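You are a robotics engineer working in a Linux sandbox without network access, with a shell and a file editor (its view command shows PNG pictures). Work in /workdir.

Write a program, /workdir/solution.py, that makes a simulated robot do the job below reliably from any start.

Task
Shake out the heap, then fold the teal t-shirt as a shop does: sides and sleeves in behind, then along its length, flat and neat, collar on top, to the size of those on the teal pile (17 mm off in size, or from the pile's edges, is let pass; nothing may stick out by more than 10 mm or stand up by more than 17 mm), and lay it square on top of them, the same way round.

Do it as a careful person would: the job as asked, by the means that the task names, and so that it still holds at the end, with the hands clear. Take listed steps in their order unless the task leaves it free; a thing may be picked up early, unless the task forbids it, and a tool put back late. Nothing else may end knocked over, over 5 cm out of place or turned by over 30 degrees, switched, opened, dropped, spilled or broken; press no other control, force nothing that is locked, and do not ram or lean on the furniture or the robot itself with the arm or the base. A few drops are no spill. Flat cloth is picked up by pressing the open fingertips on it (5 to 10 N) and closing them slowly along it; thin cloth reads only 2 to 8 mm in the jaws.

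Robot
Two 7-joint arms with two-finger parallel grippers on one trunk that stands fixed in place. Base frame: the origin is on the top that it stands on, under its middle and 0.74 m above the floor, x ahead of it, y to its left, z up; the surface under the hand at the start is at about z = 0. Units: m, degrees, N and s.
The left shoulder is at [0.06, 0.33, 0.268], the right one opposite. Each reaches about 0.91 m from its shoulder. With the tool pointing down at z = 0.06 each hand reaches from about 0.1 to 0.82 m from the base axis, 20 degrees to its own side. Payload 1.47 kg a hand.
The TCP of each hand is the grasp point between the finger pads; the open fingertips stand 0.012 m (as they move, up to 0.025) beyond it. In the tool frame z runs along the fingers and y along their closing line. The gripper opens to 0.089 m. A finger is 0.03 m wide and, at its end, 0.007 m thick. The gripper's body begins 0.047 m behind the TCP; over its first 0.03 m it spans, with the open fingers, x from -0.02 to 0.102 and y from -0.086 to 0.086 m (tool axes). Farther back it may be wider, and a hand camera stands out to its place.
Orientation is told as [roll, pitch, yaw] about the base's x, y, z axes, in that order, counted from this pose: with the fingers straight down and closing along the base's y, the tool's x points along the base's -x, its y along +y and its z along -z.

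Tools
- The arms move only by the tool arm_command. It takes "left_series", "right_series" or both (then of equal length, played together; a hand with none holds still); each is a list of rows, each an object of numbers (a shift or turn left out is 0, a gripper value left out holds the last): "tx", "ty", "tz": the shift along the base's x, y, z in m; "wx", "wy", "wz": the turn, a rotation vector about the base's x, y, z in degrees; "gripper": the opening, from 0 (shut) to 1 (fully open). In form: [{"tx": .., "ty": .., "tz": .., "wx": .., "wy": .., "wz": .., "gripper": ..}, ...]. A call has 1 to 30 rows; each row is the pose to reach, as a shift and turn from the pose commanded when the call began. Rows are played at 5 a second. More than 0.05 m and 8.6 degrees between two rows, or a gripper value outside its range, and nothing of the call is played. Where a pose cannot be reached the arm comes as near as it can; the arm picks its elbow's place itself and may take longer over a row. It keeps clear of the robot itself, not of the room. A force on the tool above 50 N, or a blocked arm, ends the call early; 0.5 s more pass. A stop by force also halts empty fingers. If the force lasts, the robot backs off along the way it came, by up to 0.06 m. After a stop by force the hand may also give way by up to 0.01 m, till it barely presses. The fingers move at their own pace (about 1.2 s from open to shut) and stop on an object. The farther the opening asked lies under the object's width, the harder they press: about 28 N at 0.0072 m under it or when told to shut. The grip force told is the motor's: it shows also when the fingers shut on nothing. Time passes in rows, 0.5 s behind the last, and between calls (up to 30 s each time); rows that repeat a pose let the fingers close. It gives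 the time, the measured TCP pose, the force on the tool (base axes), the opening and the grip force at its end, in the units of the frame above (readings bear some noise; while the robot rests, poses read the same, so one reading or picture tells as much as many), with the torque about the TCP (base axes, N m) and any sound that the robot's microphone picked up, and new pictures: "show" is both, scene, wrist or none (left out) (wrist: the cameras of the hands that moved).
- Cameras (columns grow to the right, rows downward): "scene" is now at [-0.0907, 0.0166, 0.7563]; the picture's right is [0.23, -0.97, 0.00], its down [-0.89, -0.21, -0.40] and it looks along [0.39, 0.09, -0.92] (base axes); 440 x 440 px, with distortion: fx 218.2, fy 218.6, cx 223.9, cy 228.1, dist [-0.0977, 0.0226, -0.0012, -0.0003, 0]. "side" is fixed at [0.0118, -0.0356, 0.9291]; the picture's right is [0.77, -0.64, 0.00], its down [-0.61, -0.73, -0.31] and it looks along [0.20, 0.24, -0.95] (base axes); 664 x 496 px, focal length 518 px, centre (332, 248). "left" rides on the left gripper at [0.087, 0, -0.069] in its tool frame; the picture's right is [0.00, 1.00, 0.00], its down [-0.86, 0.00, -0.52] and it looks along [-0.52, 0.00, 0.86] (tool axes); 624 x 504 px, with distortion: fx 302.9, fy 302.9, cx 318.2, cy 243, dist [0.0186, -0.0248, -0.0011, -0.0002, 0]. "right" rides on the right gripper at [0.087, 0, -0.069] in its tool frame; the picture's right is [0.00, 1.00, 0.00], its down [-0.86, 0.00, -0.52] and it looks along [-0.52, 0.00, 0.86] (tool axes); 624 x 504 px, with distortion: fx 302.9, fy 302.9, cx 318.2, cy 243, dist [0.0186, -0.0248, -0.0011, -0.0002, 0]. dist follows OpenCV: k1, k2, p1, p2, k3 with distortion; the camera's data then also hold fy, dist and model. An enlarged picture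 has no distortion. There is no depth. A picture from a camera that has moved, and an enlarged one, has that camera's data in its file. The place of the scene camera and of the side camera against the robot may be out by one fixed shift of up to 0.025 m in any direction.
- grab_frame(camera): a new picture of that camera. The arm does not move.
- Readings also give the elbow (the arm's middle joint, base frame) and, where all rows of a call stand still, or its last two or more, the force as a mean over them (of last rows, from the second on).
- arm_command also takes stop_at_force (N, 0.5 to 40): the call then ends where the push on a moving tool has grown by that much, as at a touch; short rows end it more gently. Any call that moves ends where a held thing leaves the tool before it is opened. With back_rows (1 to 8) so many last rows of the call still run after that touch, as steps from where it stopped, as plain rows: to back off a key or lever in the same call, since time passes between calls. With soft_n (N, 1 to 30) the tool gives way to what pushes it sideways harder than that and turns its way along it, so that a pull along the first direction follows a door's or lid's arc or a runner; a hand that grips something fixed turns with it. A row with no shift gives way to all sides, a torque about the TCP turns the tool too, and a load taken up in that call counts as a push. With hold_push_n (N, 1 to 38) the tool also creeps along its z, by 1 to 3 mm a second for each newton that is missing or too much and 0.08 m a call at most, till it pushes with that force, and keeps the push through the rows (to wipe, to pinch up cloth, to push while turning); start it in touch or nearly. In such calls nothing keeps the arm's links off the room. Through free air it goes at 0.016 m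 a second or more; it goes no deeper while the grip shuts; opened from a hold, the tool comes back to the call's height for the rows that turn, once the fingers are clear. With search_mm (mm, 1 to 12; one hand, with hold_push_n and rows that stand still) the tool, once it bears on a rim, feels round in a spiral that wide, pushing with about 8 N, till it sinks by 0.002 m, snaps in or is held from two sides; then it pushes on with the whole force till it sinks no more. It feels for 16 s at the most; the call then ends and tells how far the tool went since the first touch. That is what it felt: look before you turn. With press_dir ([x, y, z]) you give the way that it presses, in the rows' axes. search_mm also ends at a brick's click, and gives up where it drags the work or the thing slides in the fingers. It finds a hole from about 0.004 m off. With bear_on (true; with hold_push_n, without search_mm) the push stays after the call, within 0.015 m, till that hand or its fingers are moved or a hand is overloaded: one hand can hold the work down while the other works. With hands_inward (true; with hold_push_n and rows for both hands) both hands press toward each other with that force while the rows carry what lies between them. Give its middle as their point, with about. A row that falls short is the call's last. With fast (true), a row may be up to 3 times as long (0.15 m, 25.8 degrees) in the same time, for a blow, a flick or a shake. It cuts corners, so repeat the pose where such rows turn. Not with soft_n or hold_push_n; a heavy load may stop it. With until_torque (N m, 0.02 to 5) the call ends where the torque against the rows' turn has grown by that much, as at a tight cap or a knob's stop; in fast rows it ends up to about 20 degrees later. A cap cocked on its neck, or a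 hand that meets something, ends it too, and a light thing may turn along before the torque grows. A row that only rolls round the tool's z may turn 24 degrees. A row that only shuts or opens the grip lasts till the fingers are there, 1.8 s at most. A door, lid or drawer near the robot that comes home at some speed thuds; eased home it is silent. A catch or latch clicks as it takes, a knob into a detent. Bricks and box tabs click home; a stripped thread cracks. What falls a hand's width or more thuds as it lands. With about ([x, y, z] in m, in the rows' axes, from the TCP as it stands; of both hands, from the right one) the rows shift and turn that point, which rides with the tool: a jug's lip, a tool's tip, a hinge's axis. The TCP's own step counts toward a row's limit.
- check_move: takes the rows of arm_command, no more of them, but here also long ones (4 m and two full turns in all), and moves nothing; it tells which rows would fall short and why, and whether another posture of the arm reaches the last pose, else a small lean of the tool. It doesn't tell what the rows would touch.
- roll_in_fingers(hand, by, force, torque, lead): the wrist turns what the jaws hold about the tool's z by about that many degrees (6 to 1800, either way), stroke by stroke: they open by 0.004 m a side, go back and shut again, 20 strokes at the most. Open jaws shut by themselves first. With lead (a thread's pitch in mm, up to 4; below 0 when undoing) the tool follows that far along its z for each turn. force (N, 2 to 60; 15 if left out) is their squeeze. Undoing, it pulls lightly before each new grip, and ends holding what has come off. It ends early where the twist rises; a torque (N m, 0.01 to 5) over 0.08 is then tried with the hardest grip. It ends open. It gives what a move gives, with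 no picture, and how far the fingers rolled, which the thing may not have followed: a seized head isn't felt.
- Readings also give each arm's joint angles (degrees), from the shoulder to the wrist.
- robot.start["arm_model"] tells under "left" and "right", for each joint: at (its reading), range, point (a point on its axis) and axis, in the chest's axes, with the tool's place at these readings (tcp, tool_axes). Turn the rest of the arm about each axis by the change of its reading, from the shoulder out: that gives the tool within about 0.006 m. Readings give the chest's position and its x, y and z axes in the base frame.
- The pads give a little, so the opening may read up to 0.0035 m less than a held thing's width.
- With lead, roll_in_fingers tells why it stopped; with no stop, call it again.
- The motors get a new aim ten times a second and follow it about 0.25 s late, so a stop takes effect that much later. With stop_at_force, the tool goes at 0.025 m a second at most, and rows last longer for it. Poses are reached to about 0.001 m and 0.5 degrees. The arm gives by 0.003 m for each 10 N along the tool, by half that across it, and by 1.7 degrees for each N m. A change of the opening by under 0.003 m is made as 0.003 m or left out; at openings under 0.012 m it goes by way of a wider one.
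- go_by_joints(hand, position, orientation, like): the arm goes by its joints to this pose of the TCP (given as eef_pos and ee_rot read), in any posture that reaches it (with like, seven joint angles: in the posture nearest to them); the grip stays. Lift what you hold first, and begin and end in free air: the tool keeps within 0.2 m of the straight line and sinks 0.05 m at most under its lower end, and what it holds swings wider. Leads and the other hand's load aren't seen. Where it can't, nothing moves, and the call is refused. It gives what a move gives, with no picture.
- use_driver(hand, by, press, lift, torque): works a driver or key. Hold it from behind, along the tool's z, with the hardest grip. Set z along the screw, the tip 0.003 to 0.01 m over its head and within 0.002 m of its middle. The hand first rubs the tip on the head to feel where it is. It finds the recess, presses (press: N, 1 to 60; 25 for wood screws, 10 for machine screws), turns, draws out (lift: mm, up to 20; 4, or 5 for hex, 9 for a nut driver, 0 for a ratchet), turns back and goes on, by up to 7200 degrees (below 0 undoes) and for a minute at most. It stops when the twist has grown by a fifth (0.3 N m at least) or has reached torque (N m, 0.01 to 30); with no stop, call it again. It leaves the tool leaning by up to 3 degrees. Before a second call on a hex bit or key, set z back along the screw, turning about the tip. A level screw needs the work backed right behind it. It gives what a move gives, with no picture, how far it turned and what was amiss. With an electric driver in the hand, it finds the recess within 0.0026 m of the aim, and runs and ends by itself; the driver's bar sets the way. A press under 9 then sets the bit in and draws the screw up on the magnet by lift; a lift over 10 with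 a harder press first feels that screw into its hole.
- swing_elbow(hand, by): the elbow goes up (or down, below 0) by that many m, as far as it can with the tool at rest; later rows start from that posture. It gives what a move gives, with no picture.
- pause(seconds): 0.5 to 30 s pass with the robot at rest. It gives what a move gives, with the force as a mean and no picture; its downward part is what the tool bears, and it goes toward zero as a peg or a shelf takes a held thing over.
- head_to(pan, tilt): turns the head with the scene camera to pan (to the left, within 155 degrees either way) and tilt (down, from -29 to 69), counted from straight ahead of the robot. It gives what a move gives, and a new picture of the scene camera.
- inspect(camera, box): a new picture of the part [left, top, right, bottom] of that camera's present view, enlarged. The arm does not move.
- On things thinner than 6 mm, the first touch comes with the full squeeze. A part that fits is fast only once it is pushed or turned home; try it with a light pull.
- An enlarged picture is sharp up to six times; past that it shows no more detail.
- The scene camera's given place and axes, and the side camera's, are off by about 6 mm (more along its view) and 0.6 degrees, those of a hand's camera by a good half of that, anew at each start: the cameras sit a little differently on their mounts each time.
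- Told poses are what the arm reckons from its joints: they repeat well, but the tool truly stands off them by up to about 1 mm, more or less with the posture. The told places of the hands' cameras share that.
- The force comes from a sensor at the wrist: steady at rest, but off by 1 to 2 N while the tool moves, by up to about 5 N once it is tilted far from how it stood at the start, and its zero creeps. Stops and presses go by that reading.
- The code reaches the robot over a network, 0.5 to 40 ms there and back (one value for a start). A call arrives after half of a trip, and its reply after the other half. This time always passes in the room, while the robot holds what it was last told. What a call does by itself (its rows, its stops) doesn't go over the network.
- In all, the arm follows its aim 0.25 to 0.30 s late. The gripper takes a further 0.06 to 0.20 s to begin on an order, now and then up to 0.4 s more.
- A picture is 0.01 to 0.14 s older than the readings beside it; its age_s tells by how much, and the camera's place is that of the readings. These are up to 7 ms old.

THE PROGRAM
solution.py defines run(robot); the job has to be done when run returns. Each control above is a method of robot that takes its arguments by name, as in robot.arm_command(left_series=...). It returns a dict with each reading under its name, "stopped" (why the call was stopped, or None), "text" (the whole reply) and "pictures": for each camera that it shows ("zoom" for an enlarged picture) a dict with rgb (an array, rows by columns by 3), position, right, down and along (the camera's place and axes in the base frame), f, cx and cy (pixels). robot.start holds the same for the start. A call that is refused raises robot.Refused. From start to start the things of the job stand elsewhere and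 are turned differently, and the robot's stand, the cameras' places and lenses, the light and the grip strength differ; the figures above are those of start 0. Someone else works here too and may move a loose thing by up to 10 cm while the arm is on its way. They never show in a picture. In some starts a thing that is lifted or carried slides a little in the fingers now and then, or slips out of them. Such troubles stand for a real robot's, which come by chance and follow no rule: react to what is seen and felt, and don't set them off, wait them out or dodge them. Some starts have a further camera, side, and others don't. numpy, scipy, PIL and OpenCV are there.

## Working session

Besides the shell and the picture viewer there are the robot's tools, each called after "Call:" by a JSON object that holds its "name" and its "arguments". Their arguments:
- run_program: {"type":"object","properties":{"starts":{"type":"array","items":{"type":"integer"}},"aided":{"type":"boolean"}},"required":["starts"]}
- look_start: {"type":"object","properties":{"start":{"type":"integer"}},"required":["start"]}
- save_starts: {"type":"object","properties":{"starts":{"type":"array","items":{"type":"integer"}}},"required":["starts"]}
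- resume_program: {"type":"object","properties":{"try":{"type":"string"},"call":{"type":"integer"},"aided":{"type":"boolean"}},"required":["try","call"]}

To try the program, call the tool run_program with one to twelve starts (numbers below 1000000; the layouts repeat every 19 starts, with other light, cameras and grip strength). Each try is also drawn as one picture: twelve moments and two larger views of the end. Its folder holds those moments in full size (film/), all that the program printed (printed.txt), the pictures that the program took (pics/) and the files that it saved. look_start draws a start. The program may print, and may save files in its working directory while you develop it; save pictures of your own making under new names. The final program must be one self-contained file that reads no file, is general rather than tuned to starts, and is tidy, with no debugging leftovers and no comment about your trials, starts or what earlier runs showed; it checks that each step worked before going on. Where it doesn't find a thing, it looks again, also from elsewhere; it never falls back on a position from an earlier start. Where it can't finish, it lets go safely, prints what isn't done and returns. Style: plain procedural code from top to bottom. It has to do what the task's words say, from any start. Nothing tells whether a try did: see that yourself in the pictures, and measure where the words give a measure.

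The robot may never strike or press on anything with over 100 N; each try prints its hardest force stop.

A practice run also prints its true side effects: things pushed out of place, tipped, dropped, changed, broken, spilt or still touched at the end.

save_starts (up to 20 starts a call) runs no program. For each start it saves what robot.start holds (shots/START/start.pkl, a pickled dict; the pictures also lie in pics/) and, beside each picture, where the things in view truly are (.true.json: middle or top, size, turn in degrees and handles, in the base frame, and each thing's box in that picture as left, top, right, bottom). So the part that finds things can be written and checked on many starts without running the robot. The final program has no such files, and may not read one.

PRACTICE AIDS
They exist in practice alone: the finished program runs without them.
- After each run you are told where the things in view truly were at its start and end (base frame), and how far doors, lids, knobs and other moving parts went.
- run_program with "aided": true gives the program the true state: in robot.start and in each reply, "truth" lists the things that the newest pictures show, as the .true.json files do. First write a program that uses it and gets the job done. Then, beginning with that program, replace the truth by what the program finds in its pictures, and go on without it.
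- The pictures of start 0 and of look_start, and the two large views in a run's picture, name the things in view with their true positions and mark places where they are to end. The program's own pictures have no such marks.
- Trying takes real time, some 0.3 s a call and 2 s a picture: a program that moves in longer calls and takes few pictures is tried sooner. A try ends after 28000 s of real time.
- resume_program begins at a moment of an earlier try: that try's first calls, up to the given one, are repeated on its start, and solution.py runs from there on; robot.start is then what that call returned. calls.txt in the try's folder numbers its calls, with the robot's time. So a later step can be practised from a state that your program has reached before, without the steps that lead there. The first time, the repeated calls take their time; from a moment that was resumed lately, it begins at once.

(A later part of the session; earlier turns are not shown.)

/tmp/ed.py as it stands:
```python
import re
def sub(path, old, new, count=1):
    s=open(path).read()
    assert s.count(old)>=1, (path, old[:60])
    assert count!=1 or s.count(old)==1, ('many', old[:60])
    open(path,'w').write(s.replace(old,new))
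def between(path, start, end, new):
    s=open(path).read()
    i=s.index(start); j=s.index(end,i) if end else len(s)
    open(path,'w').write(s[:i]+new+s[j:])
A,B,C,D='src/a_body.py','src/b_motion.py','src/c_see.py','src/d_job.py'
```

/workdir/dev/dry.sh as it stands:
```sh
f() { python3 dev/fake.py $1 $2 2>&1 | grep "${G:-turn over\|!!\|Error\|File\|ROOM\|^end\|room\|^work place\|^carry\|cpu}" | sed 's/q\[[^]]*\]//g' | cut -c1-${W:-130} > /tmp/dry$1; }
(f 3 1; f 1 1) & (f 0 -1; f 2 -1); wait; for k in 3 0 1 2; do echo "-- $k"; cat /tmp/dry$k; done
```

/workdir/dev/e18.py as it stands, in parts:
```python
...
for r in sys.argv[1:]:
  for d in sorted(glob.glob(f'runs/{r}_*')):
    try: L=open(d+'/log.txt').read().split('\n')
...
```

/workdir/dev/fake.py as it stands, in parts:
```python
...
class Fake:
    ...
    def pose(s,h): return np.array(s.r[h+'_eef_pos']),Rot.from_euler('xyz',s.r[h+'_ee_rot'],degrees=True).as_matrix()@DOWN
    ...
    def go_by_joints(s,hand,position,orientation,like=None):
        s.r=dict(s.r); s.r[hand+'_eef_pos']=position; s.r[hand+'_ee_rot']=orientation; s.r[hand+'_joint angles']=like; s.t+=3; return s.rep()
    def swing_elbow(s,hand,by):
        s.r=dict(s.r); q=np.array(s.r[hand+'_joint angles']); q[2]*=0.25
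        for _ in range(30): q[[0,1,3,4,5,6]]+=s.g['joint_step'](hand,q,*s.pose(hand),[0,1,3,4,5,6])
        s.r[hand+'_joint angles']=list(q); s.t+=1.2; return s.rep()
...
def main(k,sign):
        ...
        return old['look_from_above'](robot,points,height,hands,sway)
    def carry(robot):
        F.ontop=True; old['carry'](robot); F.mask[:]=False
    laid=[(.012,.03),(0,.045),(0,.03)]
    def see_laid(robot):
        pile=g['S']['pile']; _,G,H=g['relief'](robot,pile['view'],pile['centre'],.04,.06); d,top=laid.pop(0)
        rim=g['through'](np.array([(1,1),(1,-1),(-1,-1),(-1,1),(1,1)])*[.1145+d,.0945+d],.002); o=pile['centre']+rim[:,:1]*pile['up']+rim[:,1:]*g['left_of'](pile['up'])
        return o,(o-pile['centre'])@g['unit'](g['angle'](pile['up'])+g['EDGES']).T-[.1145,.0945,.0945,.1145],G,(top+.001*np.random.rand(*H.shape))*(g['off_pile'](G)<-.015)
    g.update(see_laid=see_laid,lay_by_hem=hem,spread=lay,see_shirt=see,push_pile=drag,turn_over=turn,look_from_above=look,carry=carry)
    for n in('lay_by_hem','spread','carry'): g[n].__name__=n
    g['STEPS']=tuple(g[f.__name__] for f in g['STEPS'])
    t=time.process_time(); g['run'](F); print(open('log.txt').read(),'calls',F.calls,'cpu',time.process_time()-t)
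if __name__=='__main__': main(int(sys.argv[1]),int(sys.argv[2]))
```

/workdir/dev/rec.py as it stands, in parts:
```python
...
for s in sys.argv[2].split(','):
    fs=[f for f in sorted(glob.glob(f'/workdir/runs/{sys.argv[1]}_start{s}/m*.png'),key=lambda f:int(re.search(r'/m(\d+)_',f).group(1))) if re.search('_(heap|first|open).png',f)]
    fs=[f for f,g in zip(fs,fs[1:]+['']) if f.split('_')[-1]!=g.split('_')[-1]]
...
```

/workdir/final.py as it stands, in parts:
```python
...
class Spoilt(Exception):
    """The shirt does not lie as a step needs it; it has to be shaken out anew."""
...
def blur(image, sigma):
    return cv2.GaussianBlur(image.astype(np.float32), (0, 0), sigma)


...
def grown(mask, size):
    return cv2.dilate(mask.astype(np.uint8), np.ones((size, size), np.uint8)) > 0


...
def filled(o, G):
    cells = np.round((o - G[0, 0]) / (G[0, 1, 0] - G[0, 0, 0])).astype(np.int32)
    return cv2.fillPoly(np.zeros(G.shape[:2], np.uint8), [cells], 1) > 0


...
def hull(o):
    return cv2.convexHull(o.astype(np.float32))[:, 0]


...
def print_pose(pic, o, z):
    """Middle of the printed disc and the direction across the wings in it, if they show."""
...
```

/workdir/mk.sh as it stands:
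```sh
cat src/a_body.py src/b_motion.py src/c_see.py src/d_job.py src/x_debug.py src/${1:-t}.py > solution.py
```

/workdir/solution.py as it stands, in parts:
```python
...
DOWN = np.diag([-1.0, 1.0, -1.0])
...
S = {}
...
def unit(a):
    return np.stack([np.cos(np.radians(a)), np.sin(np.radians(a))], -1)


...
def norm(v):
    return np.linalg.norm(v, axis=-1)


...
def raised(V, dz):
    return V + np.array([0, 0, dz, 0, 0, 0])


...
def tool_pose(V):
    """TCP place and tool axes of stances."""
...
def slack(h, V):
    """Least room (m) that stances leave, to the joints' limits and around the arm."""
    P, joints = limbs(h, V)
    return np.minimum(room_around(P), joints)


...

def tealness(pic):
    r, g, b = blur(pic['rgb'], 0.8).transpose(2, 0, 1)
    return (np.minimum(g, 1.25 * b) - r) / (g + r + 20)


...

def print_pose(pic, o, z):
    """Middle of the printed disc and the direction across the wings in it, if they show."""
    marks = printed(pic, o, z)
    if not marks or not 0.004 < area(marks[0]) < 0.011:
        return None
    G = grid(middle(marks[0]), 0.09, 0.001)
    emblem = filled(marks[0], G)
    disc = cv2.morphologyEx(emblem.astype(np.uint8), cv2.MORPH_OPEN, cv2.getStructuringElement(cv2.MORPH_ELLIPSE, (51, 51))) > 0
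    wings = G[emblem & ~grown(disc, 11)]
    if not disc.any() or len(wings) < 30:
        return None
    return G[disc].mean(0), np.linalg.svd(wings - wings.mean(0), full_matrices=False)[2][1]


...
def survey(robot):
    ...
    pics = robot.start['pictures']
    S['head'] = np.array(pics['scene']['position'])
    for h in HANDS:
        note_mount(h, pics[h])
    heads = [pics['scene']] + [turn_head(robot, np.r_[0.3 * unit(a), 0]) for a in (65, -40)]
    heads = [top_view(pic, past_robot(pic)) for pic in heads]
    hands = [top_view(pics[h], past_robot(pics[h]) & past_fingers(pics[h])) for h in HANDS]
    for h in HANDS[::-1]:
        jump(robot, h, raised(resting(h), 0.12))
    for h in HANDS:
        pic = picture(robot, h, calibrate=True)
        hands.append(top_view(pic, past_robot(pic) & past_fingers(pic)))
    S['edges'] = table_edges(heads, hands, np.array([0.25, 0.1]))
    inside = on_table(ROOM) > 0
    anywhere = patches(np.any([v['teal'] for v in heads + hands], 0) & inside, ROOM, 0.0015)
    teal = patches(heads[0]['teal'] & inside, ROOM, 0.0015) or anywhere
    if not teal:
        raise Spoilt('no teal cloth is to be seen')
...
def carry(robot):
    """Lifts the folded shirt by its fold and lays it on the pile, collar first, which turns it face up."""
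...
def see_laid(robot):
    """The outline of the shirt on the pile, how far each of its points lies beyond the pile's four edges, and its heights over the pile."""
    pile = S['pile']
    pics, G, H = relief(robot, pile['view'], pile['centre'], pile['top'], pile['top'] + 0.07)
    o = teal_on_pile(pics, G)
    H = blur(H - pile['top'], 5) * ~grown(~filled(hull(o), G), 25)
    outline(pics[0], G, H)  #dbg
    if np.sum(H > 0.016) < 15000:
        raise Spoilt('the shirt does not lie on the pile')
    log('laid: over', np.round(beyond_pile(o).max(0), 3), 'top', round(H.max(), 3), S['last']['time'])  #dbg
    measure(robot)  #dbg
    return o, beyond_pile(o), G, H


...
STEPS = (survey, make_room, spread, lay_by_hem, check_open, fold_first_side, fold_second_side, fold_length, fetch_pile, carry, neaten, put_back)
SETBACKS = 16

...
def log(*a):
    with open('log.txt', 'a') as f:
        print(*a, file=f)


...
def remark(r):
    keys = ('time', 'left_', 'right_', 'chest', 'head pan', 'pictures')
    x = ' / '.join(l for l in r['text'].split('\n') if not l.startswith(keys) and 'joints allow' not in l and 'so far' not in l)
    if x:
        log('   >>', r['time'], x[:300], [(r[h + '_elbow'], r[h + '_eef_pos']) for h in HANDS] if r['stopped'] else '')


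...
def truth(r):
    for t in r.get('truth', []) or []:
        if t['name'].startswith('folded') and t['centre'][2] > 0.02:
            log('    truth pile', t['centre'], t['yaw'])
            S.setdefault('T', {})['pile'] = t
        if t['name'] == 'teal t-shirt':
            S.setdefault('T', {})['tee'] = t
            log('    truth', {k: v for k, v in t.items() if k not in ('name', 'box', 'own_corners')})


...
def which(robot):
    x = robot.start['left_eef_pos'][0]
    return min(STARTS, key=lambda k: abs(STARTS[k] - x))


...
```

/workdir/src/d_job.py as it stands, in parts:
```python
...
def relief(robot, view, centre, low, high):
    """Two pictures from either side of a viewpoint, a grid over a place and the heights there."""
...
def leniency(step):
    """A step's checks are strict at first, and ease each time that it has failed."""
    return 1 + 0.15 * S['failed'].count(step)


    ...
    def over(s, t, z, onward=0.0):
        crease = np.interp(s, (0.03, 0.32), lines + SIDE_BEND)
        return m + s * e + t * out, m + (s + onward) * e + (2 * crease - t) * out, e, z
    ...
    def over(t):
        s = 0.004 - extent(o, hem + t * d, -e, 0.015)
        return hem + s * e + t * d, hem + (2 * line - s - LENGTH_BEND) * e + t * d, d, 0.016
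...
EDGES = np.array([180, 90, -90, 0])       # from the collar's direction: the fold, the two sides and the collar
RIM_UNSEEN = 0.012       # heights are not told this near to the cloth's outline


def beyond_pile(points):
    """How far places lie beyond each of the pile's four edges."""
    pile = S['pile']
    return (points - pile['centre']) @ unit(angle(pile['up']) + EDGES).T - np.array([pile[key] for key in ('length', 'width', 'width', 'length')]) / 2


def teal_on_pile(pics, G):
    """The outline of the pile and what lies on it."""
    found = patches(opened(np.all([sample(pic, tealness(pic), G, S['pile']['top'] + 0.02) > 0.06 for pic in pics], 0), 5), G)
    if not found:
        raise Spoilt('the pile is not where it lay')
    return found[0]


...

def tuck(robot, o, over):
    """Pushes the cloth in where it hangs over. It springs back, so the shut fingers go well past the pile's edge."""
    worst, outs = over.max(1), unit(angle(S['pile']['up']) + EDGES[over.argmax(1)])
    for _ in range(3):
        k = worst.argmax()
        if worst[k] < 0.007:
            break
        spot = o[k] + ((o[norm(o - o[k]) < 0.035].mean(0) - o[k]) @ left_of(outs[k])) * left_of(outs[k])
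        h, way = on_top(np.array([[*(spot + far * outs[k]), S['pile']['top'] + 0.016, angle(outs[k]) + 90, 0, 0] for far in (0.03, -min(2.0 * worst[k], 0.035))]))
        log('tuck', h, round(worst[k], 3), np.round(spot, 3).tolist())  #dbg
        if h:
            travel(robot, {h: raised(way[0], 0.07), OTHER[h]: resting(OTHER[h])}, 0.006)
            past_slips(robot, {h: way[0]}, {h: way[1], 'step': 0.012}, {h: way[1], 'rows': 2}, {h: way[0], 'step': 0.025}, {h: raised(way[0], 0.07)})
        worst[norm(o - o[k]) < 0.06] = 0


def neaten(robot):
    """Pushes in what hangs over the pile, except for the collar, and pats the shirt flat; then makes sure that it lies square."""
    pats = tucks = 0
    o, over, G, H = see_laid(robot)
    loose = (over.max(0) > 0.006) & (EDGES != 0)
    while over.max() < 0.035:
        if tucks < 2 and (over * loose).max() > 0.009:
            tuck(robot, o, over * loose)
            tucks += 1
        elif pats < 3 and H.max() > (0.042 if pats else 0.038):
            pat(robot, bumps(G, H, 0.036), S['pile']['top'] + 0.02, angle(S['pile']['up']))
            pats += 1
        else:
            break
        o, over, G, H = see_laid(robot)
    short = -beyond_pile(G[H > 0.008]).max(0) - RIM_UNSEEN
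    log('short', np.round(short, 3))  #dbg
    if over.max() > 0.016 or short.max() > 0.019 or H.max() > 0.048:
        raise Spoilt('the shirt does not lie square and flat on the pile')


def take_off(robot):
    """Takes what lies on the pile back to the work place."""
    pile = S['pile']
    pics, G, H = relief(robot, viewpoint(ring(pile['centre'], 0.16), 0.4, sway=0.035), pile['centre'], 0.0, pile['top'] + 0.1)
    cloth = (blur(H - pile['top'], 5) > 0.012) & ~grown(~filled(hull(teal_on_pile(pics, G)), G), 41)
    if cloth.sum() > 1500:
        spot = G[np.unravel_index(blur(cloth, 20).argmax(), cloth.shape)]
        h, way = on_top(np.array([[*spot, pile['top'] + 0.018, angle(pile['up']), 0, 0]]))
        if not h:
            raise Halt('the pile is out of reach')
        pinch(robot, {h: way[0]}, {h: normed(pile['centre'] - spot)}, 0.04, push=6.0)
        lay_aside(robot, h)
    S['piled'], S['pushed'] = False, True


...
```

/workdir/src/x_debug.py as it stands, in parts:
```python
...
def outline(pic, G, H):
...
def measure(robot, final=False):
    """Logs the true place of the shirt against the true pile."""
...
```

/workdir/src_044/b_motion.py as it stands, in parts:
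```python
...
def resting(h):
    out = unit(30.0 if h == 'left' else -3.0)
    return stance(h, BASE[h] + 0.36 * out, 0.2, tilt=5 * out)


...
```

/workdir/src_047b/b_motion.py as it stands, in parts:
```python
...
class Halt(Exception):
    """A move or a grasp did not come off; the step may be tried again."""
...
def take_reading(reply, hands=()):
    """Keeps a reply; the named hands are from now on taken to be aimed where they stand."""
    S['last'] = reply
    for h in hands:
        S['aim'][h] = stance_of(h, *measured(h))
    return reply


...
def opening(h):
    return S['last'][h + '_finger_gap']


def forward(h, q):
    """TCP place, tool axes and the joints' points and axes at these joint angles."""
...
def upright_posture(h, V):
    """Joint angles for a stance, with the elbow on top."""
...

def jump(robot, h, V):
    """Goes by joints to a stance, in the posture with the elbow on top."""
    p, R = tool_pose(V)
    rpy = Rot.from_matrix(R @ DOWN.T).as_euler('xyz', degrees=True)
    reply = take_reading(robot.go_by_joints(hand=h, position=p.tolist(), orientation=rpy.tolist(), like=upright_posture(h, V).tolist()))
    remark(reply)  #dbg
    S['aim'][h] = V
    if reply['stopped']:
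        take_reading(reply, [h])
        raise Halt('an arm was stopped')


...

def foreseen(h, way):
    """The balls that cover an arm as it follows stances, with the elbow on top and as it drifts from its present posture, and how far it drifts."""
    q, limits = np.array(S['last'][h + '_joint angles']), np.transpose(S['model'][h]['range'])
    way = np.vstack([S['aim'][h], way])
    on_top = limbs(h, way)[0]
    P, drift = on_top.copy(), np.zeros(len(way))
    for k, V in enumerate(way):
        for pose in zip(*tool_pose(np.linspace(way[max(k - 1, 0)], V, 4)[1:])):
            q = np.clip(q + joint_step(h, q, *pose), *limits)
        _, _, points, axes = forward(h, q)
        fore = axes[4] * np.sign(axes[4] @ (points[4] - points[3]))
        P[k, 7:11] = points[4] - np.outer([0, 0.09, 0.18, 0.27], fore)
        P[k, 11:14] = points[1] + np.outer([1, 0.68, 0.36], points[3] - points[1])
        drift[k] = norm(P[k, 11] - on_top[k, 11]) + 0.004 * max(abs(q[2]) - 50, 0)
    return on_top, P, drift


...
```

```bash
cd /workdir && cp -r src src_049 && python3 - <<'EOF'
exec(open('/tmp/ed.py').read())
between(B, "def jump(robot, h, V):", "def foreseen(h, way):", '''def jump(robot, h, V, like):
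    """Goes by joints to a stance, in the posture nearest to some joint angles."""
    p, R = tool_pose(V)
    rpy = Rot.from_matrix(R @ DOWN.T).as_euler('xyz', degrees=True)
    reply = take_reading(robot.go_by_joints(hand=h, position=p.tolist(), orientation=rpy.tolist(), like=like.tolist()))
    remark(reply)  #dbg
    S['aim'][h] = V
    if reply['stopped']:
        take_reading(reply, [h])
        raise Halt('an arm was stopped')


def centre_elbow(robot, h):
    """Brings an elbow back on top by the joints. Where the hand would sway too much, the elbow swings first and does the rest in small steps."""
    V = S['aim'][h]
    sway = max(min(0.25 * V[2], slack(h, V)), 0.003) if opening(h) > 0.012 else 0.004
    for most in (1, 4):
        postures_on_way = np.linspace(S['last'][h + '_joint angles'], upright_posture(h, V), 3)
        first, halfway, last = (forward(h, q)[0] for q in postures_on_way)
        steps = int(np.sqrt(norm(halfway - (first + last) / 2) / sway)) + 1
        if V[2] > 0.04 and steps <= most:
            try:
                for like in np.linspace(*postures_on_way[::2], steps + 1)[1:]:
                    jump(robot, h, V, like)
                    if steps > 1: log('      step of', steps, h, S['last']['time'], np.round(like), np.round(S['last'][h + '_joint angles']))  #dbg
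                return
            except robot.Refused as why:  #dbg
                log('      refused', why)  #dbg
            except robot.Refused:
                pass
        if most == 1:
            take_reading(robot.swing_elbow(hand=h, by=0.15))


''')
sub(B,"postures_on_way","way",count=3)
sub(D, "        jump(robot, h, raised(resting(h), 0.12))\n", "        V = raised(resting(h), 0.12)\n        jump(robot, h, V, upright_posture(h, V))\n")
sub(D, "SETBACKS = 16", "SETBACKS = 22")
EOF
grep -n "jump(" src/[abcd]_*.py
cat > src/t_carry.py <<'EOF'


def vary(k):
    pass
def trouble(robot, step, setbacks):
    pass


CASES = {17: ((0.383, 0.291), -19.9, (0.385, 0.015), -178.6), 12: ((0.37, 0.30), -12, (0.385, 0.015), -178.6), 9: ((0.36, 0.265), -21, (0.385, 0.0), 177.0), 10: ((0.40, 0.31), -30, (0.385, 0.0), -180.0)}


def bare(robot):
    c, a, fold, e = CASES[which(robot)]
    S['pile'].update(centre=np.array(c), up=unit(a))
    S['sign'], S['packet'] = -1, (np.array(fold), unit(e), 0.211)
    old = pinch
    globals()['pinch'] = lambda *a, **k: old(*a, **dict(k, least=-1))
    carry(robot)
    S['piled'] = False


STEPS = (survey, bare)
SETBACKS = 1
EOF
sh mk.sh t_carry; python3 -c "
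g={};exec(open('/workdir/solution.py').read(),g)"; sed -n '/^def centre_elbow/,/^def foreseen/p' src/b_motion.py
```

```text
src/b_motion.py:73:def jump(robot, h, V, like):
src/b_motion.py:96:                    jump(robot, h, V, like)
src/d_job.py:189:        jump(robot, h, V, upright_posture(h, V))
def centre_elbow(robot, h):
    """Brings an elbow back on top by the joints. Where the hand would sway too much, the elbow swings first and does the rest in small steps."""
    V = S['aim'][h]
    sway = max(min(0.25 * V[2], slack(h, V)), 0.003) if opening(h) > 0.012 else 0.004
    for most in (1, 4):
        way = np.linspace(S['last'][h + '_joint angles'], upright_posture(h, V), 3)
        first, halfway, last = (forward(h, q)[0] for q in way)
        steps = int(np.sqrt(norm(halfway - (first + last) / 2) / sway)) + 1
        if V[2] > 0.04 and steps <= most:
            try:
                for like in np.linspace(*way[::2], steps + 1)[1:]:
                    jump(robot, h, V, like)
                    if steps > 1: log('      step of', steps, h, S['last']['time'], np.round(like), np.round(S['last'][h + '_joint angles']))  #dbg
                return
            except robot.Refused as why:  #dbg
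                log('      refused', why)  #dbg
            except robot.Refused:
                pass
        if most == 1:
            take_reading(robot.swing_elbow(hand=h, by=0.15))


def foreseen(h, way):
```

```bash
cd /workdir && sed -i 's/CASES\[which(robot)\]/CASES.get(which(robot), CASES[17])/' src/t_carry.py && sh mk.sh t_carry && python3 -c "
g={};exec(open('/workdir/solution.py').read(),g)"
```

```text
(no output)
```

Call:
{"name": "run_program", "arguments": {"starts": [188,183,180,162], "aided": true}}

```text
start 188: the program ran to its end; ended at 57 s after 34 calls; force stops 1, the hardest at 50 N; side effects: none; picture: runs/050_start188/film.png
truly, at the start (base frame, m): teal t-shirt middle [0.151, 0.063, 0.032], its own corners (two of the hem, then the upper outer ends) [[0.155, -0.016, 0.001], [0.146, 0.056, 0.001], [0.249, 0.112, 0.001], [0.074, 0.008, 0.001]], the middle of its top edge [0.173, 0.147, 0.005], 20% lying open; folded teal t-shirt middle [0.198, 0.565, 0.031], turned -88.0 degrees; folded teal t-shirt middle [0.208, 0.57, 0.01], turned -91.0 degrees
truly, at the end (base frame, m): teal t-shirt middle [0.151, 0.063, 0.032], its own corners (two of the hem, then the upper outer ends) [[0.155, -0.016, 0.001], [0.146, 0.056, 0.001], [0.249, 0.112, 0.001], [0.074, 0.008, 0.001]], the middle of its top edge [0.173, 0.147, 0.005], 20% lying open; folded teal t-shirt middle [0.198, 0.565, 0.031], turned -88.0 degrees; folded teal t-shirt middle [0.208, 0.57, 0.01], turned -91.0 degrees; duster middle [0.281, 0.764, 0.018], its own corners [[0.375, 0.816, 0.005], [0.372, 0.729, 0.01], [0.19, 0.757, 0.001], [0.243, 0.85, 0.001]], 25% lying open

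start 183: the program ran to its end; ended at 56 s after 32 calls; force stops 0; side effects: none; picture: runs/050_start183/film.png
truly, at the start (base frame, m): teal t-shirt middle [0.169, 0.057, 0.032], its own corners (two of the hem, then the upper outer ends) [[0.165, 0.136, 0.001], [0.174, 0.064, 0.001], [0.071, 0.008, 0.001], [0.246, 0.112, 0.001]], the middle of its top edge [0.147, -0.027, 0.005], 20% lying open; folded teal t-shirt middle [0.135, 0.53, 0.031], turned -90.0 degrees; folded teal t-shirt middle [0.145, 0.533, 0.01], turned -92.0 degrees
truly, at the end (base frame, m): teal t-shirt middle [0.169, 0.057, 0.032], its own corners (two of the hem, then the upper outer ends) [[0.165, 0.136, 0.001], [0.174, 0.064, 0.001], [0.071, 0.008, 0.001], [0.246, 0.112, 0.001]], the middle of its top edge [0.147, -0.027, 0.005], 20% lying open; folded teal t-shirt middle [0.135, 0.53, 0.031], turned -90.0 degrees; folded teal t-shirt middle [0.145, 0.533, 0.01], turned -92.0 degrees; duster middle [0.281, 0.764, 0.018], its own corners [[0.374, 0.816, 0.005], [0.371, 0.729, 0.01], [0.189, 0.758, 0.001], [0.242, 0.85, 0.001]], 25% lying open

start 180: the program ran to its end; ended at 54 s after 32 calls; force stops 1, the hardest at 50 N; side effects: none; picture: runs/050_start180/film.png
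truly, at the start (base frame, m): teal t-shirt middle [0.169, 0.057, 0.032], its own corners (two of the hem, then the upper outer ends) [[0.165, 0.136, 0.001], [0.174, 0.064, 0.001], [0.071, 0.008, 0.001], [0.246, 0.112, 0.001]], the middle of its top edge [0.147, -0.027, 0.005], 20% lying open; folded teal t-shirt middle [0.147, 0.538, 0.031], turned -71.0 degrees; folded teal t-shirt middle [0.156, 0.549, 0.01], turned -74.0 degrees; duster middle [0.281, 0.764, 0.018], its own corners [[0.375, 0.816, 0.005], [0.372, 0.729, 0.01], [0.19, 0.757, 0.001], [0.243, 0.85, 0.001]], 25% lying open
truly, at the end (base frame, m): teal t-shirt middle [0.169, 0.057, 0.032], its own corners (two of the hem, then the upper outer ends) [[0.165, 0.136, 0.001], [0.174, 0.064, 0.001], [0.071, 0.008, 0.001], [0.246, 0.112, 0.001]], the middle of its top edge [0.147, -0.027, 0.005], 20% lying open; folded teal t-shirt middle [0.147, 0.538, 0.031], turned -71.0 degrees; folded teal t-shirt middle [0.156, 0.549, 0.01], turned -74.0 degrees; duster middle [0.281, 0.764, 0.018], its own corners [[0.375, 0.816, 0.005], [0.372, 0.729, 0.01], [0.19, 0.757, 0.001], [0.243, 0.85, 0.001]], 25% lying open

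start 162: the program ran to its end; ended at 57 s after 31 calls; force stops 0; side effects: none; picture: runs/050_start162/film.png
truly, at the start (base frame, m): teal t-shirt middle [0.151, 0.063, 0.032], its own corners (two of the hem, then the upper outer ends) [[0.155, -0.016, 0.001], [0.146, 0.056, 0.001], [0.249, 0.112, 0.001], [0.074, 0.008, 0.001]], the middle of its top edge [0.173, 0.147, 0.005], 20% lying open; folded teal t-shirt middle [0.14, 0.526, 0.031], turned -96.0 degrees
truly, at the end (base frame, m): teal t-shirt middle [0.151, 0.063, 0.032], its own corners (two of the hem, then the upper outer ends) [[0.155, -0.016, 0.001], [0.146, 0.056, 0.001], [0.249, 0.112, 0.001], [0.074, 0.008, 0.001]], the middle of its top edge [0.173, 0.147, 0.005], 20% lying open; folded teal t-shirt middle [0.14, 0.526, 0.031], turned -96.0 degrees; folded teal t-shirt middle [0.149, 0.524, 0.01], turned -98.0 degrees; duster middle [0.281, 0.764, 0.018], its own corners [[0.375, 0.816, 0.005], [0.372, 0.729, 0.01], [0.19, 0.757, 0.001], [0.243, 0.85, 0.001]], 25% lying open
```

```bash
cd /workdir && for s in 188 183 180 162; do echo "-- $s"; awk '/== bare/,0' runs/050_start$s/log.txt | grep -v 'truth' | cut -c1-200 | head -40; done
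```

```text
-- 188
== bare 22.5
carry 0.017 {'left': ([0.378, 0.066, 0.001, 87.0, -1.832, -34.952], [0.281, 0.369, 0.065, 69.0, 10.797, -41.635]), 'right': ([0.372, -0.065, 0.001, 87.0, 0.262, 4.993], [0.23, 0.235, 0.065, 69.0, 35.8
      elbow left 26.6 [0.107 0.128 0.155] [0.111 0.1   0.094] [-63. -27.  48.]
      elbow left 28.4 [0.    0.007 0.012] [0.181 0.171 0.161] [-11. -18.  -0.]
   press {'l': (0.0, 0.001), 'r': (0.1, 0.001)}
   press {'l': (5.9, -0.0036), 'r': (4.2, -0.0035)}
   press {'l': (5.8, -0.0039), 'r': (7.7, -0.0048)}
pinched t 37.1 | l [0.378, 0.07, 0.029] F1.4 gap 0.0 q[8, 12, 23, 145, 77, 26, 44] | r [0.373, -0.059, 0.025] F-0.1 gap 0.0 q[25, 11, 13, 143, 2, 22, -50]
down t 44.4 | l [0.294, 0.367, 0.094] F0.9 gap 0.0 q[-22, -17, -19, 164, 37, 60, 1] | r [0.242, 0.231, 0.096] F0.0 gap 0.0 q[74, 22, 3, 118, -77, 29, 74]
      elbow left 49.5 [0.205 0.207] [0.017 0.016] [  4. -48. -53.]
      refused it found no way there; nothing moved
      refused it found no way there; nothing moved
      elbow left 50.4 [0.205 0.207] [0.017 0.016] [  4. -48. -53.]
      elbow right 54.3 [0.035 0.047 0.06 ] [0.028 0.013 0.003] [ 45. -17. -23.]
      elbow right 55.6 [0.    0.006 0.013] [0.06  0.052 0.048] [ 21. -16.  -0.]
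end t 57.0 | l [0.377, 0.513, 0.226] F-0.2 gap 0.0889 q[12, -30, -38, 141, -21, 60, 18] | r [0.424, -0.349, 0.225] F0.2 gap 0.0889 q[11, -24, -13, 142, -6, 56, 5]
-- 183
== bare 18.8
carry 0.004 {'left': ([0.373, 0.081, 0.001, 91.4, 0.489, -19.994], [0.301, 0.394, 0.062, 70.1, 16.7, -27.315]), 'right': ([0.377, -0.051, 0.001, 91.4, -0.855, 34.99], [0.254, 0.264, 0.062, 70.1, 35.42
   press {'l': (-0.2, 0.001), 'r': (0.0, 0.001)}
   press {'l': (5.2, -0.0037), 'r': (5.8, -0.0036)}
pinched t 29.0 | l [0.374, 0.075, 0.028] F2.3 gap 0.0 q[-8, 11, 44, 150, 38, 12, 89] | r [0.377, -0.053, 0.028] F1.8 gap 0.0 q[38, 12, -5, 144, 84, 30, -136]
      elbow right 35.8 [0.084 0.106 0.129] [ 0.026 -0.01  -0.043] [102.  27. -40.]
      step of 3 right 38.0 [ 85.  25. -23. 118. -49.   6.  43.] [ 87.  24. -26. 118. -52.   5.  47.]
      step of 3 right 39.0 [ 74.  24. -11. 117. -60.  10.  51.] [ 76.  23. -14. 116. -63.   9.  54.]
      step of 3 right 40.1 [ 63.  23.   0. 115. -70.  13.  58.] [ 63.  23.   0. 115. -71.  14.  59.]
      elbow right 40.1 [0.004 0.003 0.003] [0.068 0.067 0.046] [63. 23.  0.]
down t 41.5 | l [0.312, 0.384, 0.091] F1.1 gap 0.0 q[-30, -26, -3, 170, 44, 46, 2] | r [0.266, 0.258, 0.088] F0.4 gap 0.0 q[74, 28, 0, 112, -81, 26, 76]
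      elbow left 46.9 [0.2   0.199] [0.004 0.004] [  2. -58. -48.]
      refused it found no way there; nothing moved
      refused it found no way there; nothing moved
      elbow left 48.0 [0.195 0.193] [0.004 0.004] [  1. -57. -48.]
      elbow right 52.5 [0.035 0.047 0.059] [0.027 0.016 0.007] [ 37. -19. -21.]
      elbow right 53.7 [0.001 0.005 0.012] [0.062 0.057 0.054] [ 14. -17.   1.]
end t 55.8 | l [0.377, 0.513, 0.226] F-0.4 gap 0.0888 q[17, -32, -41, 140, -25, 62, 21] | r [0.426, -0.348, 0.225] F0.2 gap 0.0888 q[6, -24, -8, 141, -4, 56, 3]
-- 180
== bare 18.5
carry 0.004 {'left': ([0.373, 0.081, 0.001, 91.4, 0.489, -19.994], [0.301, 0.394, 0.064, 70.1, 16.7, -27.315]), 'right': ([0.377, -0.051, 0.001, 91.4, -0.855, 34.99], [0.254, 0.264, 0.064, 70.1, 35.42
   press {'l': (0.7, 0.001), 'r': (0.0, 0.001)}
   press {'l': (2.9, -0.0022), 'r': (5.2, -0.0036)}
   press {'l': (6.2, -0.0042), 'r': (7.8, -0.0043)}
pinched t 28.3 | l [0.373, 0.076, 0.028] F2.3 gap 0.0 q[-9, 11, 45, 150, 37, 12, 90] | r [0.377, -0.054, 0.029] F0.6 gap 0.0 q[39, 11, -5, 144, 85, 30, -135]
      elbow right 36.4 [0.08  0.102 0.124] [ 0.029 -0.006 -0.039] [101.  27. -40.]
      step of 2 right 38.8 [ 78.  24. -16. 117. -57.   9.  49.] [ 79.  23. -18. 117. -59.   8.  52.]
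      step of 2 right 39.8 [ 63.  22.   0. 115. -70.  13.  58.] [ 62.  22.   0. 115. -70.  14.  58.]
      elbow right 39.8 [0.004 0.003 0.003] [0.068 0.067 0.046] [62. 22.  0.]
down t 41.3 | l [0.311, 0.384, 0.094] F-0.1 gap 0.0 q[-31, -27, -2, 170, 43, 47, 4] | r [0.264, 0.258, 0.089] F-0.8 gap 0.0 q[75, 27, 0, 112, -81, 26, 76]
      elbow left 46.5 [0.187 0.185] [0.005 0.005] [  0. -57. -45.]
      refused it found no way there; nothing moved
      refused it found no way there; nothing moved
      elbow left 47.4 [0.187 0.185] [0.005 0.005] [  0. -57. -45.]
      elbow right 51.3 [0.036 0.048 0.06 ] [0.026 0.015 0.007] [ 38. -19. -22.]
      elbow right 52.5 [0.001 0.005 0.012] [0.061 0.057 0.054] [ 14. -17.   1.]
end t 53.7 | l [0.377, 0.513, 0.225] F-0.5 gap 0.0888 q[16, -31, -41, 140, -23, 61, 19] | r [0.425, -0.349, 0.224] F0.5 gap 0.0888 q[6, -24, -8, 141, -4, 57, 3]
-- 162
== bare 19.9
carry 0.005 {'left': ([0.373, 0.081, 0.001, 91.4, 0.489, -19.994], [0.301, 0.394, 0.064, 70.1, 16.7, -27.315]), 'right': ([0.377, -0.051, 0.001, 91.4, -0.855, 34.99], [0.254, 0.264, 0.064, 70.1, 35.42
   press {'l': (-0.1, 0.001), 'r': (-0.2, 0.001)}
   press {'l': (6.2, -0.0036), 'r': (5.9, -0.0037)}
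pinched t 29.4 | l [0.374, 0.075, 0.028] F1.6 gap 0.0 q[-8, 11, 45, 150, 37, 12, 90] | r [0.378, -0.053, 0.029] F-0.4 gap 0.0 q[38, 11, -4, 144, 83, 30, -134]
      elbow right 37.6 [0.083 0.105 0.128] [ 0.027 -0.008 -0.042] [101.  27. -39.]
      step of 2 right 39.9 [ 78.  24. -16. 117. -55.   8.  47.] [ 81.  23. -20. 117. -57.   8.  50.]
      step of 2 right 41.0 [ 63.  22.   0. 115. -70.  13.  58.] [ 62.  22.   1. 115. -70.  14.  58.]
      elbow right 41.0 [0.004 0.003 0.003] [0.068 0.067 0.046] [62. 22.  1.]
down t 42.5 | l [0.312, 0.383, 0.093] F0.5 gap 0.0 q[-30, -27, -3, 170, 43, 47, 3] | r [0.266, 0.258, 0.089] F-0.3 gap 0.0 q[74, 27, 0, 112, -81, 25, 76]
      elbow left 47.9 [0.189 0.187] [0.006 0.006] [  0. -57. -46.]
      refused it found no way there; nothing moved
      refused it found no way there; nothing moved
      elbow left 48.7 [0.189 0.187] [0.006 0.006] [  0. -57. -46.]
      elbow right 53.5 [0.037 0.049 0.062] [0.025 0.014 0.005] [ 38. -18. -22.]
      elbow right 55.4 [0.    0.006 0.014] [0.06  0.055 0.052] [ 15. -17.   0.]
end t 56.6 | l [0.376, 0.513, 0.224] F-0.1 gap 0.0888 q[15, -32, -40, 141, -24, 61, 19] | r [0.425, -0.35, 0.226] F0.1 gap 0.0888 q[7, -24, -9, 141, -4, 57, 3]
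```

```bash
cd /workdir && cut -c1-170 runs/050_start188/calls.txt | tail -26; grep '>>' runs/050_start188/log.txt runs/050_start180/log.txt | cut -c1-300; tail -5 runs/050_start188/printed.txt
```

```text
7 15.3 s arm_command
8 16.6 s go_by_joints
9 17.8 s arm_command
10 19.1 s go_by_joints
11 19.9 s arm_command
12 19.9 s grab_frame
13 21.2 s arm_command
14 21.3 s grab_frame
15 22.5 s arm_command
16 22.5 s grab_frame
17 26.6 s arm_command
18 28.4 s go_by_joints
19 31.1 s arm_command
20 33.3 s arm_command
21 34.3 s arm_command
22 35.3 s arm_command
23 37.1 s arm_command
24 40.6 s arm_command
25 44.4 s arm_command
26 48.3 s arm_command
27 49.5 s arm_command
28 50.4 s swing_elbow
29 51.3 s arm_command
30 54.3 s arm_command
31 55.6 s go_by_joints
32 57.0 s arm_command
```

```bash
cd /workdir && sh mk.sh && cat > dev/e19.py <<'EOF'
import sys,glob,re,ast,numpy as np,cv2
g={};exec(open('/workdir/solution.py').read(),g)
R=[]
for r in sys.argv[1:]:
  for d in sorted(glob.glob(f'runs/{r}_*')):
    try: L=open(d+'/log.txt').read().split('\n')
    except: continue
    k=[i for i,l in enumerate(L) if l.startswith('laid: over')]
    if not k: continue
    M=L[:k[-1]]
    tee=ast.literal_eval([l for l in M if l.startswith('    truth {')][-1][10:])
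    pl=[l for l in M if l.startswith('    truth pile')][-1]; c=np.array(ast.literal_eval(pl[pl.index('['):pl.index(']')+1]))[:2]; a=np.radians(float(pl.split()[-1])+90)
    F=np.array([[np.cos(a),np.sin(a)],[-np.sin(a),np.cos(a)]]).T
    n=(np.array(tee['neck'][:2])-c)@F
    f=sorted(glob.glob(d+'/m*_rpiled.png'),key=lambda s:int(re.search(r'/m(\d+)_',s).group(1)))[-1]
    im=cv2.imread(f)[:,:321,::-1].copy(); red=((im==[255,0,0]).all(2)).astype('u1'); im=cv2.inpaint(im,red,2,cv2.INPAINT_TELEA)
    pic=dict(rgb=im,position=np.array([0,0,10.]),right=np.array([0,-1.,0]),down=np.array([-1.,0,0]),along=np.array([0,0,-1.]),f=10000.,cx=160,cy=160)
    G=g['grid']([0,0],.16,.001); o=g['patches'](g['opened'](g['sample'](pic,g['tealness'](pic),G,0)>.06,5),G)[0]
    p=g['print_pose'](pic,o,0)
    if p is None: print(d,'none'); continue
    ang=(g['angle'](p[1])+90)%180-90
    print(d[5:],'neck',np.round(1000*n),tee['neck'][2],'disc',np.round(1000*p[0]),round(ang,1),'diff',round(1000*(n[0]-p[0][0])),L[k[-1]][10:40]); R.append(1000*(n[0]-p[0][0]))
print(np.median(R),np.std(R))
EOF
python3 dev/e19.py 044 047 048 049
```

```text
044_start127 neck [121.   4.] 0.023 disc [12.  0.] 0.2 diff 109  [ 0.005  0.005 -0.002  0.009]
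044_start129 neck [114.  -6.] 0.042 disc [-4. -9.] 4.0 diff 118  [0.007 0.008 0.007 0.002] top
044_start131 neck [122. -18.] 0.029 disc [  6. -13.] -6.1 diff 116  [ 0.009 -0.006  0.006  0.014]
044_start133 neck [113. -28.] 0.042 disc [ -0. -13.] -2.9 diff 113  [ 0.006 -0.002  0.007  0.003]
044_start134 neck [121.  -6.] 0.032 disc [7. 4.] -2.7 diff 114  [ 0.003  0.007  0.002 -0.002]
044_start135 neck [119.  -7.] 0.039 disc [5. 1.] -2.1 diff 114  [0.003 0.011 0.007 0.004] top
044_start137 neck [122. -14.] 0.032 disc [13.  0.] 0.8 diff 109  [0.003 0.004 0.009 0.014] top
044_start138 neck [119.   1.] 0.03 disc [6. 7.] -0.9 diff 113  [ 0.009  0.008 -0.002  0.004]
044_start139 neck [121.   5.] 0.033 disc [6. 4.] 2.6 diff 115  [ 0.005  0.006 -0.002  0.009]
044_start140 neck [117. -10.] 0.039 disc [ 2. -5.] -0.5 diff 115  [ 0.007 -0.003  0.007 -0.   ]
044_start141 neck [120. -18.] 0.038 disc [  4. -10.] -1.6 diff 116  [0.003 0.003 0.007 0.005] top
047_start142 neck [111.  -6.] 0.043 disc [-5. -5.] 2.8 diff 116  [ 0.006 -0.001 -0.001  0.003]
047_start144 neck [118. -12.] 0.039 disc [ 3. -5.] -1.6 diff 115  [0.004 0.003 0.003 0.008] top
047_start148 neck [119. -12.] 0.032 disc [ 7. -7.] -0.4 diff 111  [ 0.005 -0.001 -0.     0.007]
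047_start149 neck [117.   3.] 0.039 disc [-2.  8.] -0.3 diff 120  [ 0.007 -0.001  0.001  0.004]
047_start151 neck [119.  -8.] 0.037 disc [  3. -16.] -0.5 diff 116  [-0.006  0.001  0.004  0.002]
047_start153 neck [121. -22.] 0.035 disc [ 6. -7.] -3.9 diff 115  [-0.002  0.001  0.001  0.003]
047_start154 neck [112. -14.] 0.043 disc [-5. -7.] -5.4 diff 117  [0.006 0.004 0.004 0.003] top
047_start155 neck [120.  -3.] 0.034 disc [ 4. -6.] 2.1 diff 116  [0.006 0.002 0.005 0.008] top
047_start156 neck [110.   4.] 0.043 disc [-7.  4.] 2.8 diff 117  [0.007 0.007 0.008 0.001] top
047_start157 neck [103. -30.] 0.043 disc [-11. -23.] -4.0 diff 114  [ 0.005  0.006  0.008 -0.001]
047_start159 neck [121. -24.] 0.031 disc [  7. -22.] -1.1 diff 114  [ 0.003 -0.001  0.007  0.011]
047_start160 neck [119. -20.] 0.034 disc [  2. -14.] -2.0 diff 117  [0.008 0.004 0.006 0.002] top
048_start162 neck [118.   9.] 0.038 disc [ 2. -5.] 1.6 diff 115  [0.004 0.001 0.002 0.003] top
048_start164 neck [118.  15.] 0.032 disc [ 5. 10.] 3.6 diff 113  [ 0.     0.006 -0.007  0.008]
048_start165 neck [120.  -0.] 0.038 disc [ 1. -8.] -0.2 diff 119  [0.001 0.007 0.005 0.007] top
048_start166 neck [105.  -6.] 0.043 disc [-16.  -4.] -2.8 diff 121  [0.008 0.002 0.002 0.001] top
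048_start169 neck [118.  -6.] 0.041 disc [-1. -6.] -1.2 diff 119  [ 0.006 -0.004  0.001  0.002]
048_start170 neck [110.  -2.] 0.043 disc [-11.  -8.] 4.6 diff 121  [ 0.006  0.007  0.006 -0.   ]
048_start171 neck [119.  -7.] 0.035 disc [ 4. -5.] 1.6 diff 115  [0.001 0.006 0.001 0.007] top
048_start172 neck [117. -15.] 0.041 disc [ 3. -5.] -2.0 diff 113  [0.003 0.003 0.004 0.   ] top
048_start175 neck [123.  -1.] 0.033 disc [11.  2.] 2.0 diff 112  [-0.003 -0.001  0.     0.006]
048_start176 neck [111. -24.] 0.043 disc [ -8. -18.] -3.8 diff 119  [-0.     0.003  0.004  0.004]
048_start177 neck [117.  -1.] 0.042 disc [-3. -4.] 3.3 diff 120  [0.007 0.003 0.005 0.01 ] top
048_start178 neck [111.  -8.] 0.043 disc [-8. -6.] -1.7 diff 119  [ 0.003  0.001 -0.003  0.002]
049_start180 neck [118.  -3.] 0.039 disc [ 1. -3.] 0.6 diff 117  [0.005 0.006 0.003 0.001] top
049_start182 neck [111. -13.] 0.043 disc [ -8. -11.] 0.6 diff 119  [0.002 0.005 0.008 0.002] top
049_start183 neck [120.  -9.] 0.038 disc [ 3. -7.] -0.4 diff 117  [0.003 0.002 0.    0.007] top
049_start184 neck [115. -14.] 0.041 disc [ -6. -13.] -2.3 diff 121  [0.    0.004 0.006 0.003] top
049_start186 neck [120.   4.] 0.033 disc [4. 5.] 0.6 diff 116  [0.001 0.004 0.001 0.009] top
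049_start187 neck [115.  -8.] 0.042 disc [-3. -7.] -2.8 diff 118  [0.009 0.004 0.002 0.005] top
049_start188 neck [125. -11.] 0.009 disc [ 36. -11.] -1.0 diff 89  [-0.012 -0.007  0.008  0.009]
049_start191 neck [100. -14.] 0.043 disc [-15.  -6.] -1.2 diff 115  [ 0.003  0.005  0.005 -0.007]
049_start192 neck [116.  -3.] 0.041 disc [-3. -7.] -1.1 diff 119  [0.    0.002 0.    0.004] top
049_start193 neck [116.  -6.] 0.043 disc [-3. -9.] 1.0 diff 119  [0.002 0.006 0.003 0.006] top
049_start194 neck [118. -16.] 0.04 disc [ -2. -11.] -2.6 diff 120  [0.003 0.008 0.006 0.004] top
049_start198 neck [102.   2.] 0.043 disc [-18.  -0.] 2.8 diff 120  [ 0.004  0.005 -0.    -0.001]
116.07221541136597 4.921133901551618
```

```bash
cd /workdir && python3 - <<'EOF'
exec(open('/tmp/ed.py').read())
between(D, "def see_laid(robot):", "def tuck(robot, o, over):", '''def see_laid(robot):
    """Two pictures of the shirt on the pile, its outline, how far each point of that lies beyond the pile's edges, and its heights over the pile."""
    pile = S['pile']
    pics, G, H = relief(robot, pile['view'], pile['centre'], pile['top'], pile['top'] + 0.07)
    o = teal_on_pile(pics, G)
    H = blur(H - pile['top'], 5) * ~grown(~filled(hull(o), G), 25)
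    outline(pics[0], G, H)  #dbg
    if np.sum(H > 0.016) < 15000:
        raise Spoilt('the shirt does not lie on the pile')
    log('laid: over', np.round(beyond_pile(o).max(0), 3), 'top', round(H.max(), 3), S['last']['time'])  #dbg
    measure(robot)  #dbg
    return pics, o, beyond_pile(o), G, H


def collar_overhang(pics, o):
    """How far the collar reaches beyond the pile's edge. It would droop out of sight there, so this is told from the print."""
    pile = S['pile']
    discs = [pose[0] for pic in pics for pose in [print_pose(pic, o, pile['top'] + 0.028)] if pose]
    if not discs:
        raise Spoilt('the shirt does not lie face up on the pile')
    return (np.mean(discs, 0) - pile['centre']) @ pile['up'] + DISC_TO_COLLAR - pile['length'] / 2


''')
sub(D, "RIM_UNSEEN = 0.012       # heights are not told this near to the cloth's outline\n", "RIM_UNSEEN = 0.012       # heights are not told this near to the cloth's outline\nDISC_TO_COLLAR = 0.118       # from the middle of the print to the back of the neck\n")
sub(D, "o, over, G, H = see_laid(robot)", "pics, o, over, G, H = see_laid(robot)", count=2)
between(D, "    log('short', np.round(short, 3))  #dbg", "def take_off(robot):", '''    log('short', np.round(short, 3), 'collar', round(collar_overhang(pics, o), 3))  #dbg
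    if max(over.max() / 0.012, short.max() / 0.013, abs(collar_overhang(pics, o) + 0.002) / 0.0175, H.max() / 0.045) > leniency(neaten):
        raise Spoilt('the shirt does not lie square and flat on the pile')


''')
sub('dev/fake.py', "_,G,H=g['relief'](robot,pile['view']", "pics,G,H=g['relief'](robot,pile['view']")
sub('dev/fake.py', "return o,(o-pile['centre'])", "return pics,o,(o-pile['centre'])")
EOF
sh mk.sh; python3 dev/fake.py 0 -1 | cut -c1-150 | grep '!!\|Error\|calls\|Trace\|^short\|step of' | tail;  python3 dev/fake.py 1 1 | cut -c1-150 | grep '!!\|Error\|calls\|Trace\|^short\|step of' | tail; grep -h '^laid: over\|^short' runs/04[4789]_*/log.txt | grep -B1 '^short' | grep -v '^--' | paste - - | python3 -c "
import sys,re
for l in sys.stdin:
    v=[float(x) for x in re.findall(r'-?\d+\.\d*',l)]
    m=max(max(v[:4])/.012,v[4]/.045,max(v[6:10])/.013)
    if m>.88: print(round(m,2),l.strip())"
```

```text
!! Spoilt the shirt is nowhere to be seen 
!! Spoilt the shirt is nowhere to be seen 
!! Spoilt the shirt is nowhere to be seen 
!! Spoilt the shirt is nowhere to be seen 
!! Spoilt the shirt is nowhere to be seen 
!! Spoilt the shirt is nowhere to be seen 
!! Spoilt the shirt is nowhere to be seen 
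!! Spoilt the shirt is nowhere to be seen 
!! Spoilt the shirt is nowhere to be seen 
 calls 461 cpu 58.536164203
!! Spoilt the shirt is nowhere to be seen 
!! Spoilt the shirt is nowhere to be seen 
!! Spoilt the shirt is nowhere to be seen 
!! Spoilt the shirt is nowhere to be seen 
!! Spoilt the shirt is nowhere to be seen 
!! Spoilt the shirt is nowhere to be seen 
!! Spoilt the shirt is nowhere to be seen 
!! Spoilt the shirt is nowhere to be seen 
!! Spoilt the shirt is nowhere to be seen 
 calls 424 cpu 85.213483956
1.17 laid: over [ 0.009 -0.006  0.006  0.014] top 0.036 379.0	short [-0.007  0.008 -0.004 -0.01 ]
1.17 laid: over [0.003 0.004 0.009 0.014] top 0.038 261.9	short [ 0.001  0.001 -0.004 -0.01 ]
0.89 laid: over [ 0.005  0.006 -0.002  0.009] top 0.04 325.9	short [-0.001 -0.002  0.007 -0.005]
1.33 laid: over [0.001 0.016 0.007 0.004] top 0.038 308.8	short [ 0.004 -0.012 -0.003  0.   ]
0.89 laid: over [0.006 0.004 0.004 0.003] top 0.04 266.2	short [-0.002  0.    -0.     0.001]
0.92 laid: over [ 0.003 -0.001  0.007  0.011] top 0.035 326.1	short [ 0.     0.005 -0.003 -0.007]
0.89 laid: over [0.008 0.002 0.002 0.001] top 0.04 313.3	short [-0.006  0.     0.     0.002]
0.89 laid: over [ 0.006 -0.004  0.001  0.002] top 0.04 306.4	short [-0.003  0.007  0.002  0.001]
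0.89 laid: over [-0.003 -0.001  0.     0.006] top 0.04 276.5	short [ 0.007  0.005  0.004 -0.002]
0.89 laid: over [0.003 0.002 0.    0.007] top 0.04 439.9	short [ 0.     0.001  0.003 -0.004]
1.15 laid: over [-0.012 -0.007  0.008  0.009] top 0.038 309.4	short [ 0.015  0.01  -0.005 -0.005]
0.93 laid: over [ 0.003  0.005  0.005 -0.007] top 0.042 267.1	short [ 0.    -0.001 -0.001  0.01 ]
0.93 laid: over [0.    0.002 0.    0.004] top 0.042 262.5	short [0.004 0.002 0.004 0.   ]
0.91 laid: over [0.002 0.006 0.003 0.006] top 0.041 391.9	short [ 0.002 -0.003 -0.    -0.003]
```

```bash
cd /workdir && grep '!!\|^short\|^==' /tmp/fk1/log.txt | head -16 | cut -c1-150; sed -n '/    laid=/,/g.update/p' dev/fake.py | cut -c1-200 | head -3
```

```text
== survey 0.0
== make_room 11.7
== spread 11.7
== lay_by_hem 65.8
== check_open 84.7
== fold_first_side 87.2
== fold_second_side 102.5
== fold_length 122.6
== fetch_pile 133.3
== carry 140.3
== neaten 155.5
!! Spoilt the shirt does not lie face up on the pile 
== make_room 220.2
== spread 225.9
!! Spoilt the shirt is nowhere to be seen 
== make_room 244.4
    laid=[(.012,.03),(0,.045),(0,.03)]
    def see_laid(robot):
        pile=g['S']['pile']; pics,G,H=g['relief'](robot,pile['view'],pile['centre'],.04,.06); d,top=laid.pop(0)
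```

```bash
cd /workdir && python3 - <<'EOF'
exec(open('/tmp/ed.py').read())
sub(D, "print_pose(pic, o, pile['top'] + 0.028)", "print_pose(pic, o, pile['top'] + 0.02)")
sub('dev/fake.py', "g.update(see_laid=see_laid,", "g.update(collar_overhang=lambda pics,o:old['collar_overhang'](pics,g['widened'](o,-.012)),see_laid=see_laid,")
EOF
sh mk.sh; ls runs/049_start180/pics | tail -8; cat runs/049_start180/pics/$(ls runs/049_start180/pics | grep json | grep -v true | tail -3 | head -1) | cut -c1-600; python3 dev/fake.py 1 1 | cut -c1-150 | grep '!!\|Error\|calls\|Trace\|^short\|step of' | tail -5
```

```text
168_left.json
168_left.png
171_left.json
171_left.png
181_left.json
181_left.png
185_scene.json
185_scene.png
{"position": [0.4586, 0.3151, 0.4004], "right": [0.6355, -0.7722, -0.0015], "down": [-0.7513, -0.6188, 0.2296], "along": [-0.1782, -0.1447, -0.9733], "f": 302.9, "cx": 318.2, "cy": 243.0, "fy": 302.9, "dist": [0.0186, -0.0248, -0.0011, -0.0002, 0], "model": "radial", "age_s": 0.089}
short [0.003 0.003 0.003 0.003] collar -0.023
 calls 103 cpu 12.915870872
```

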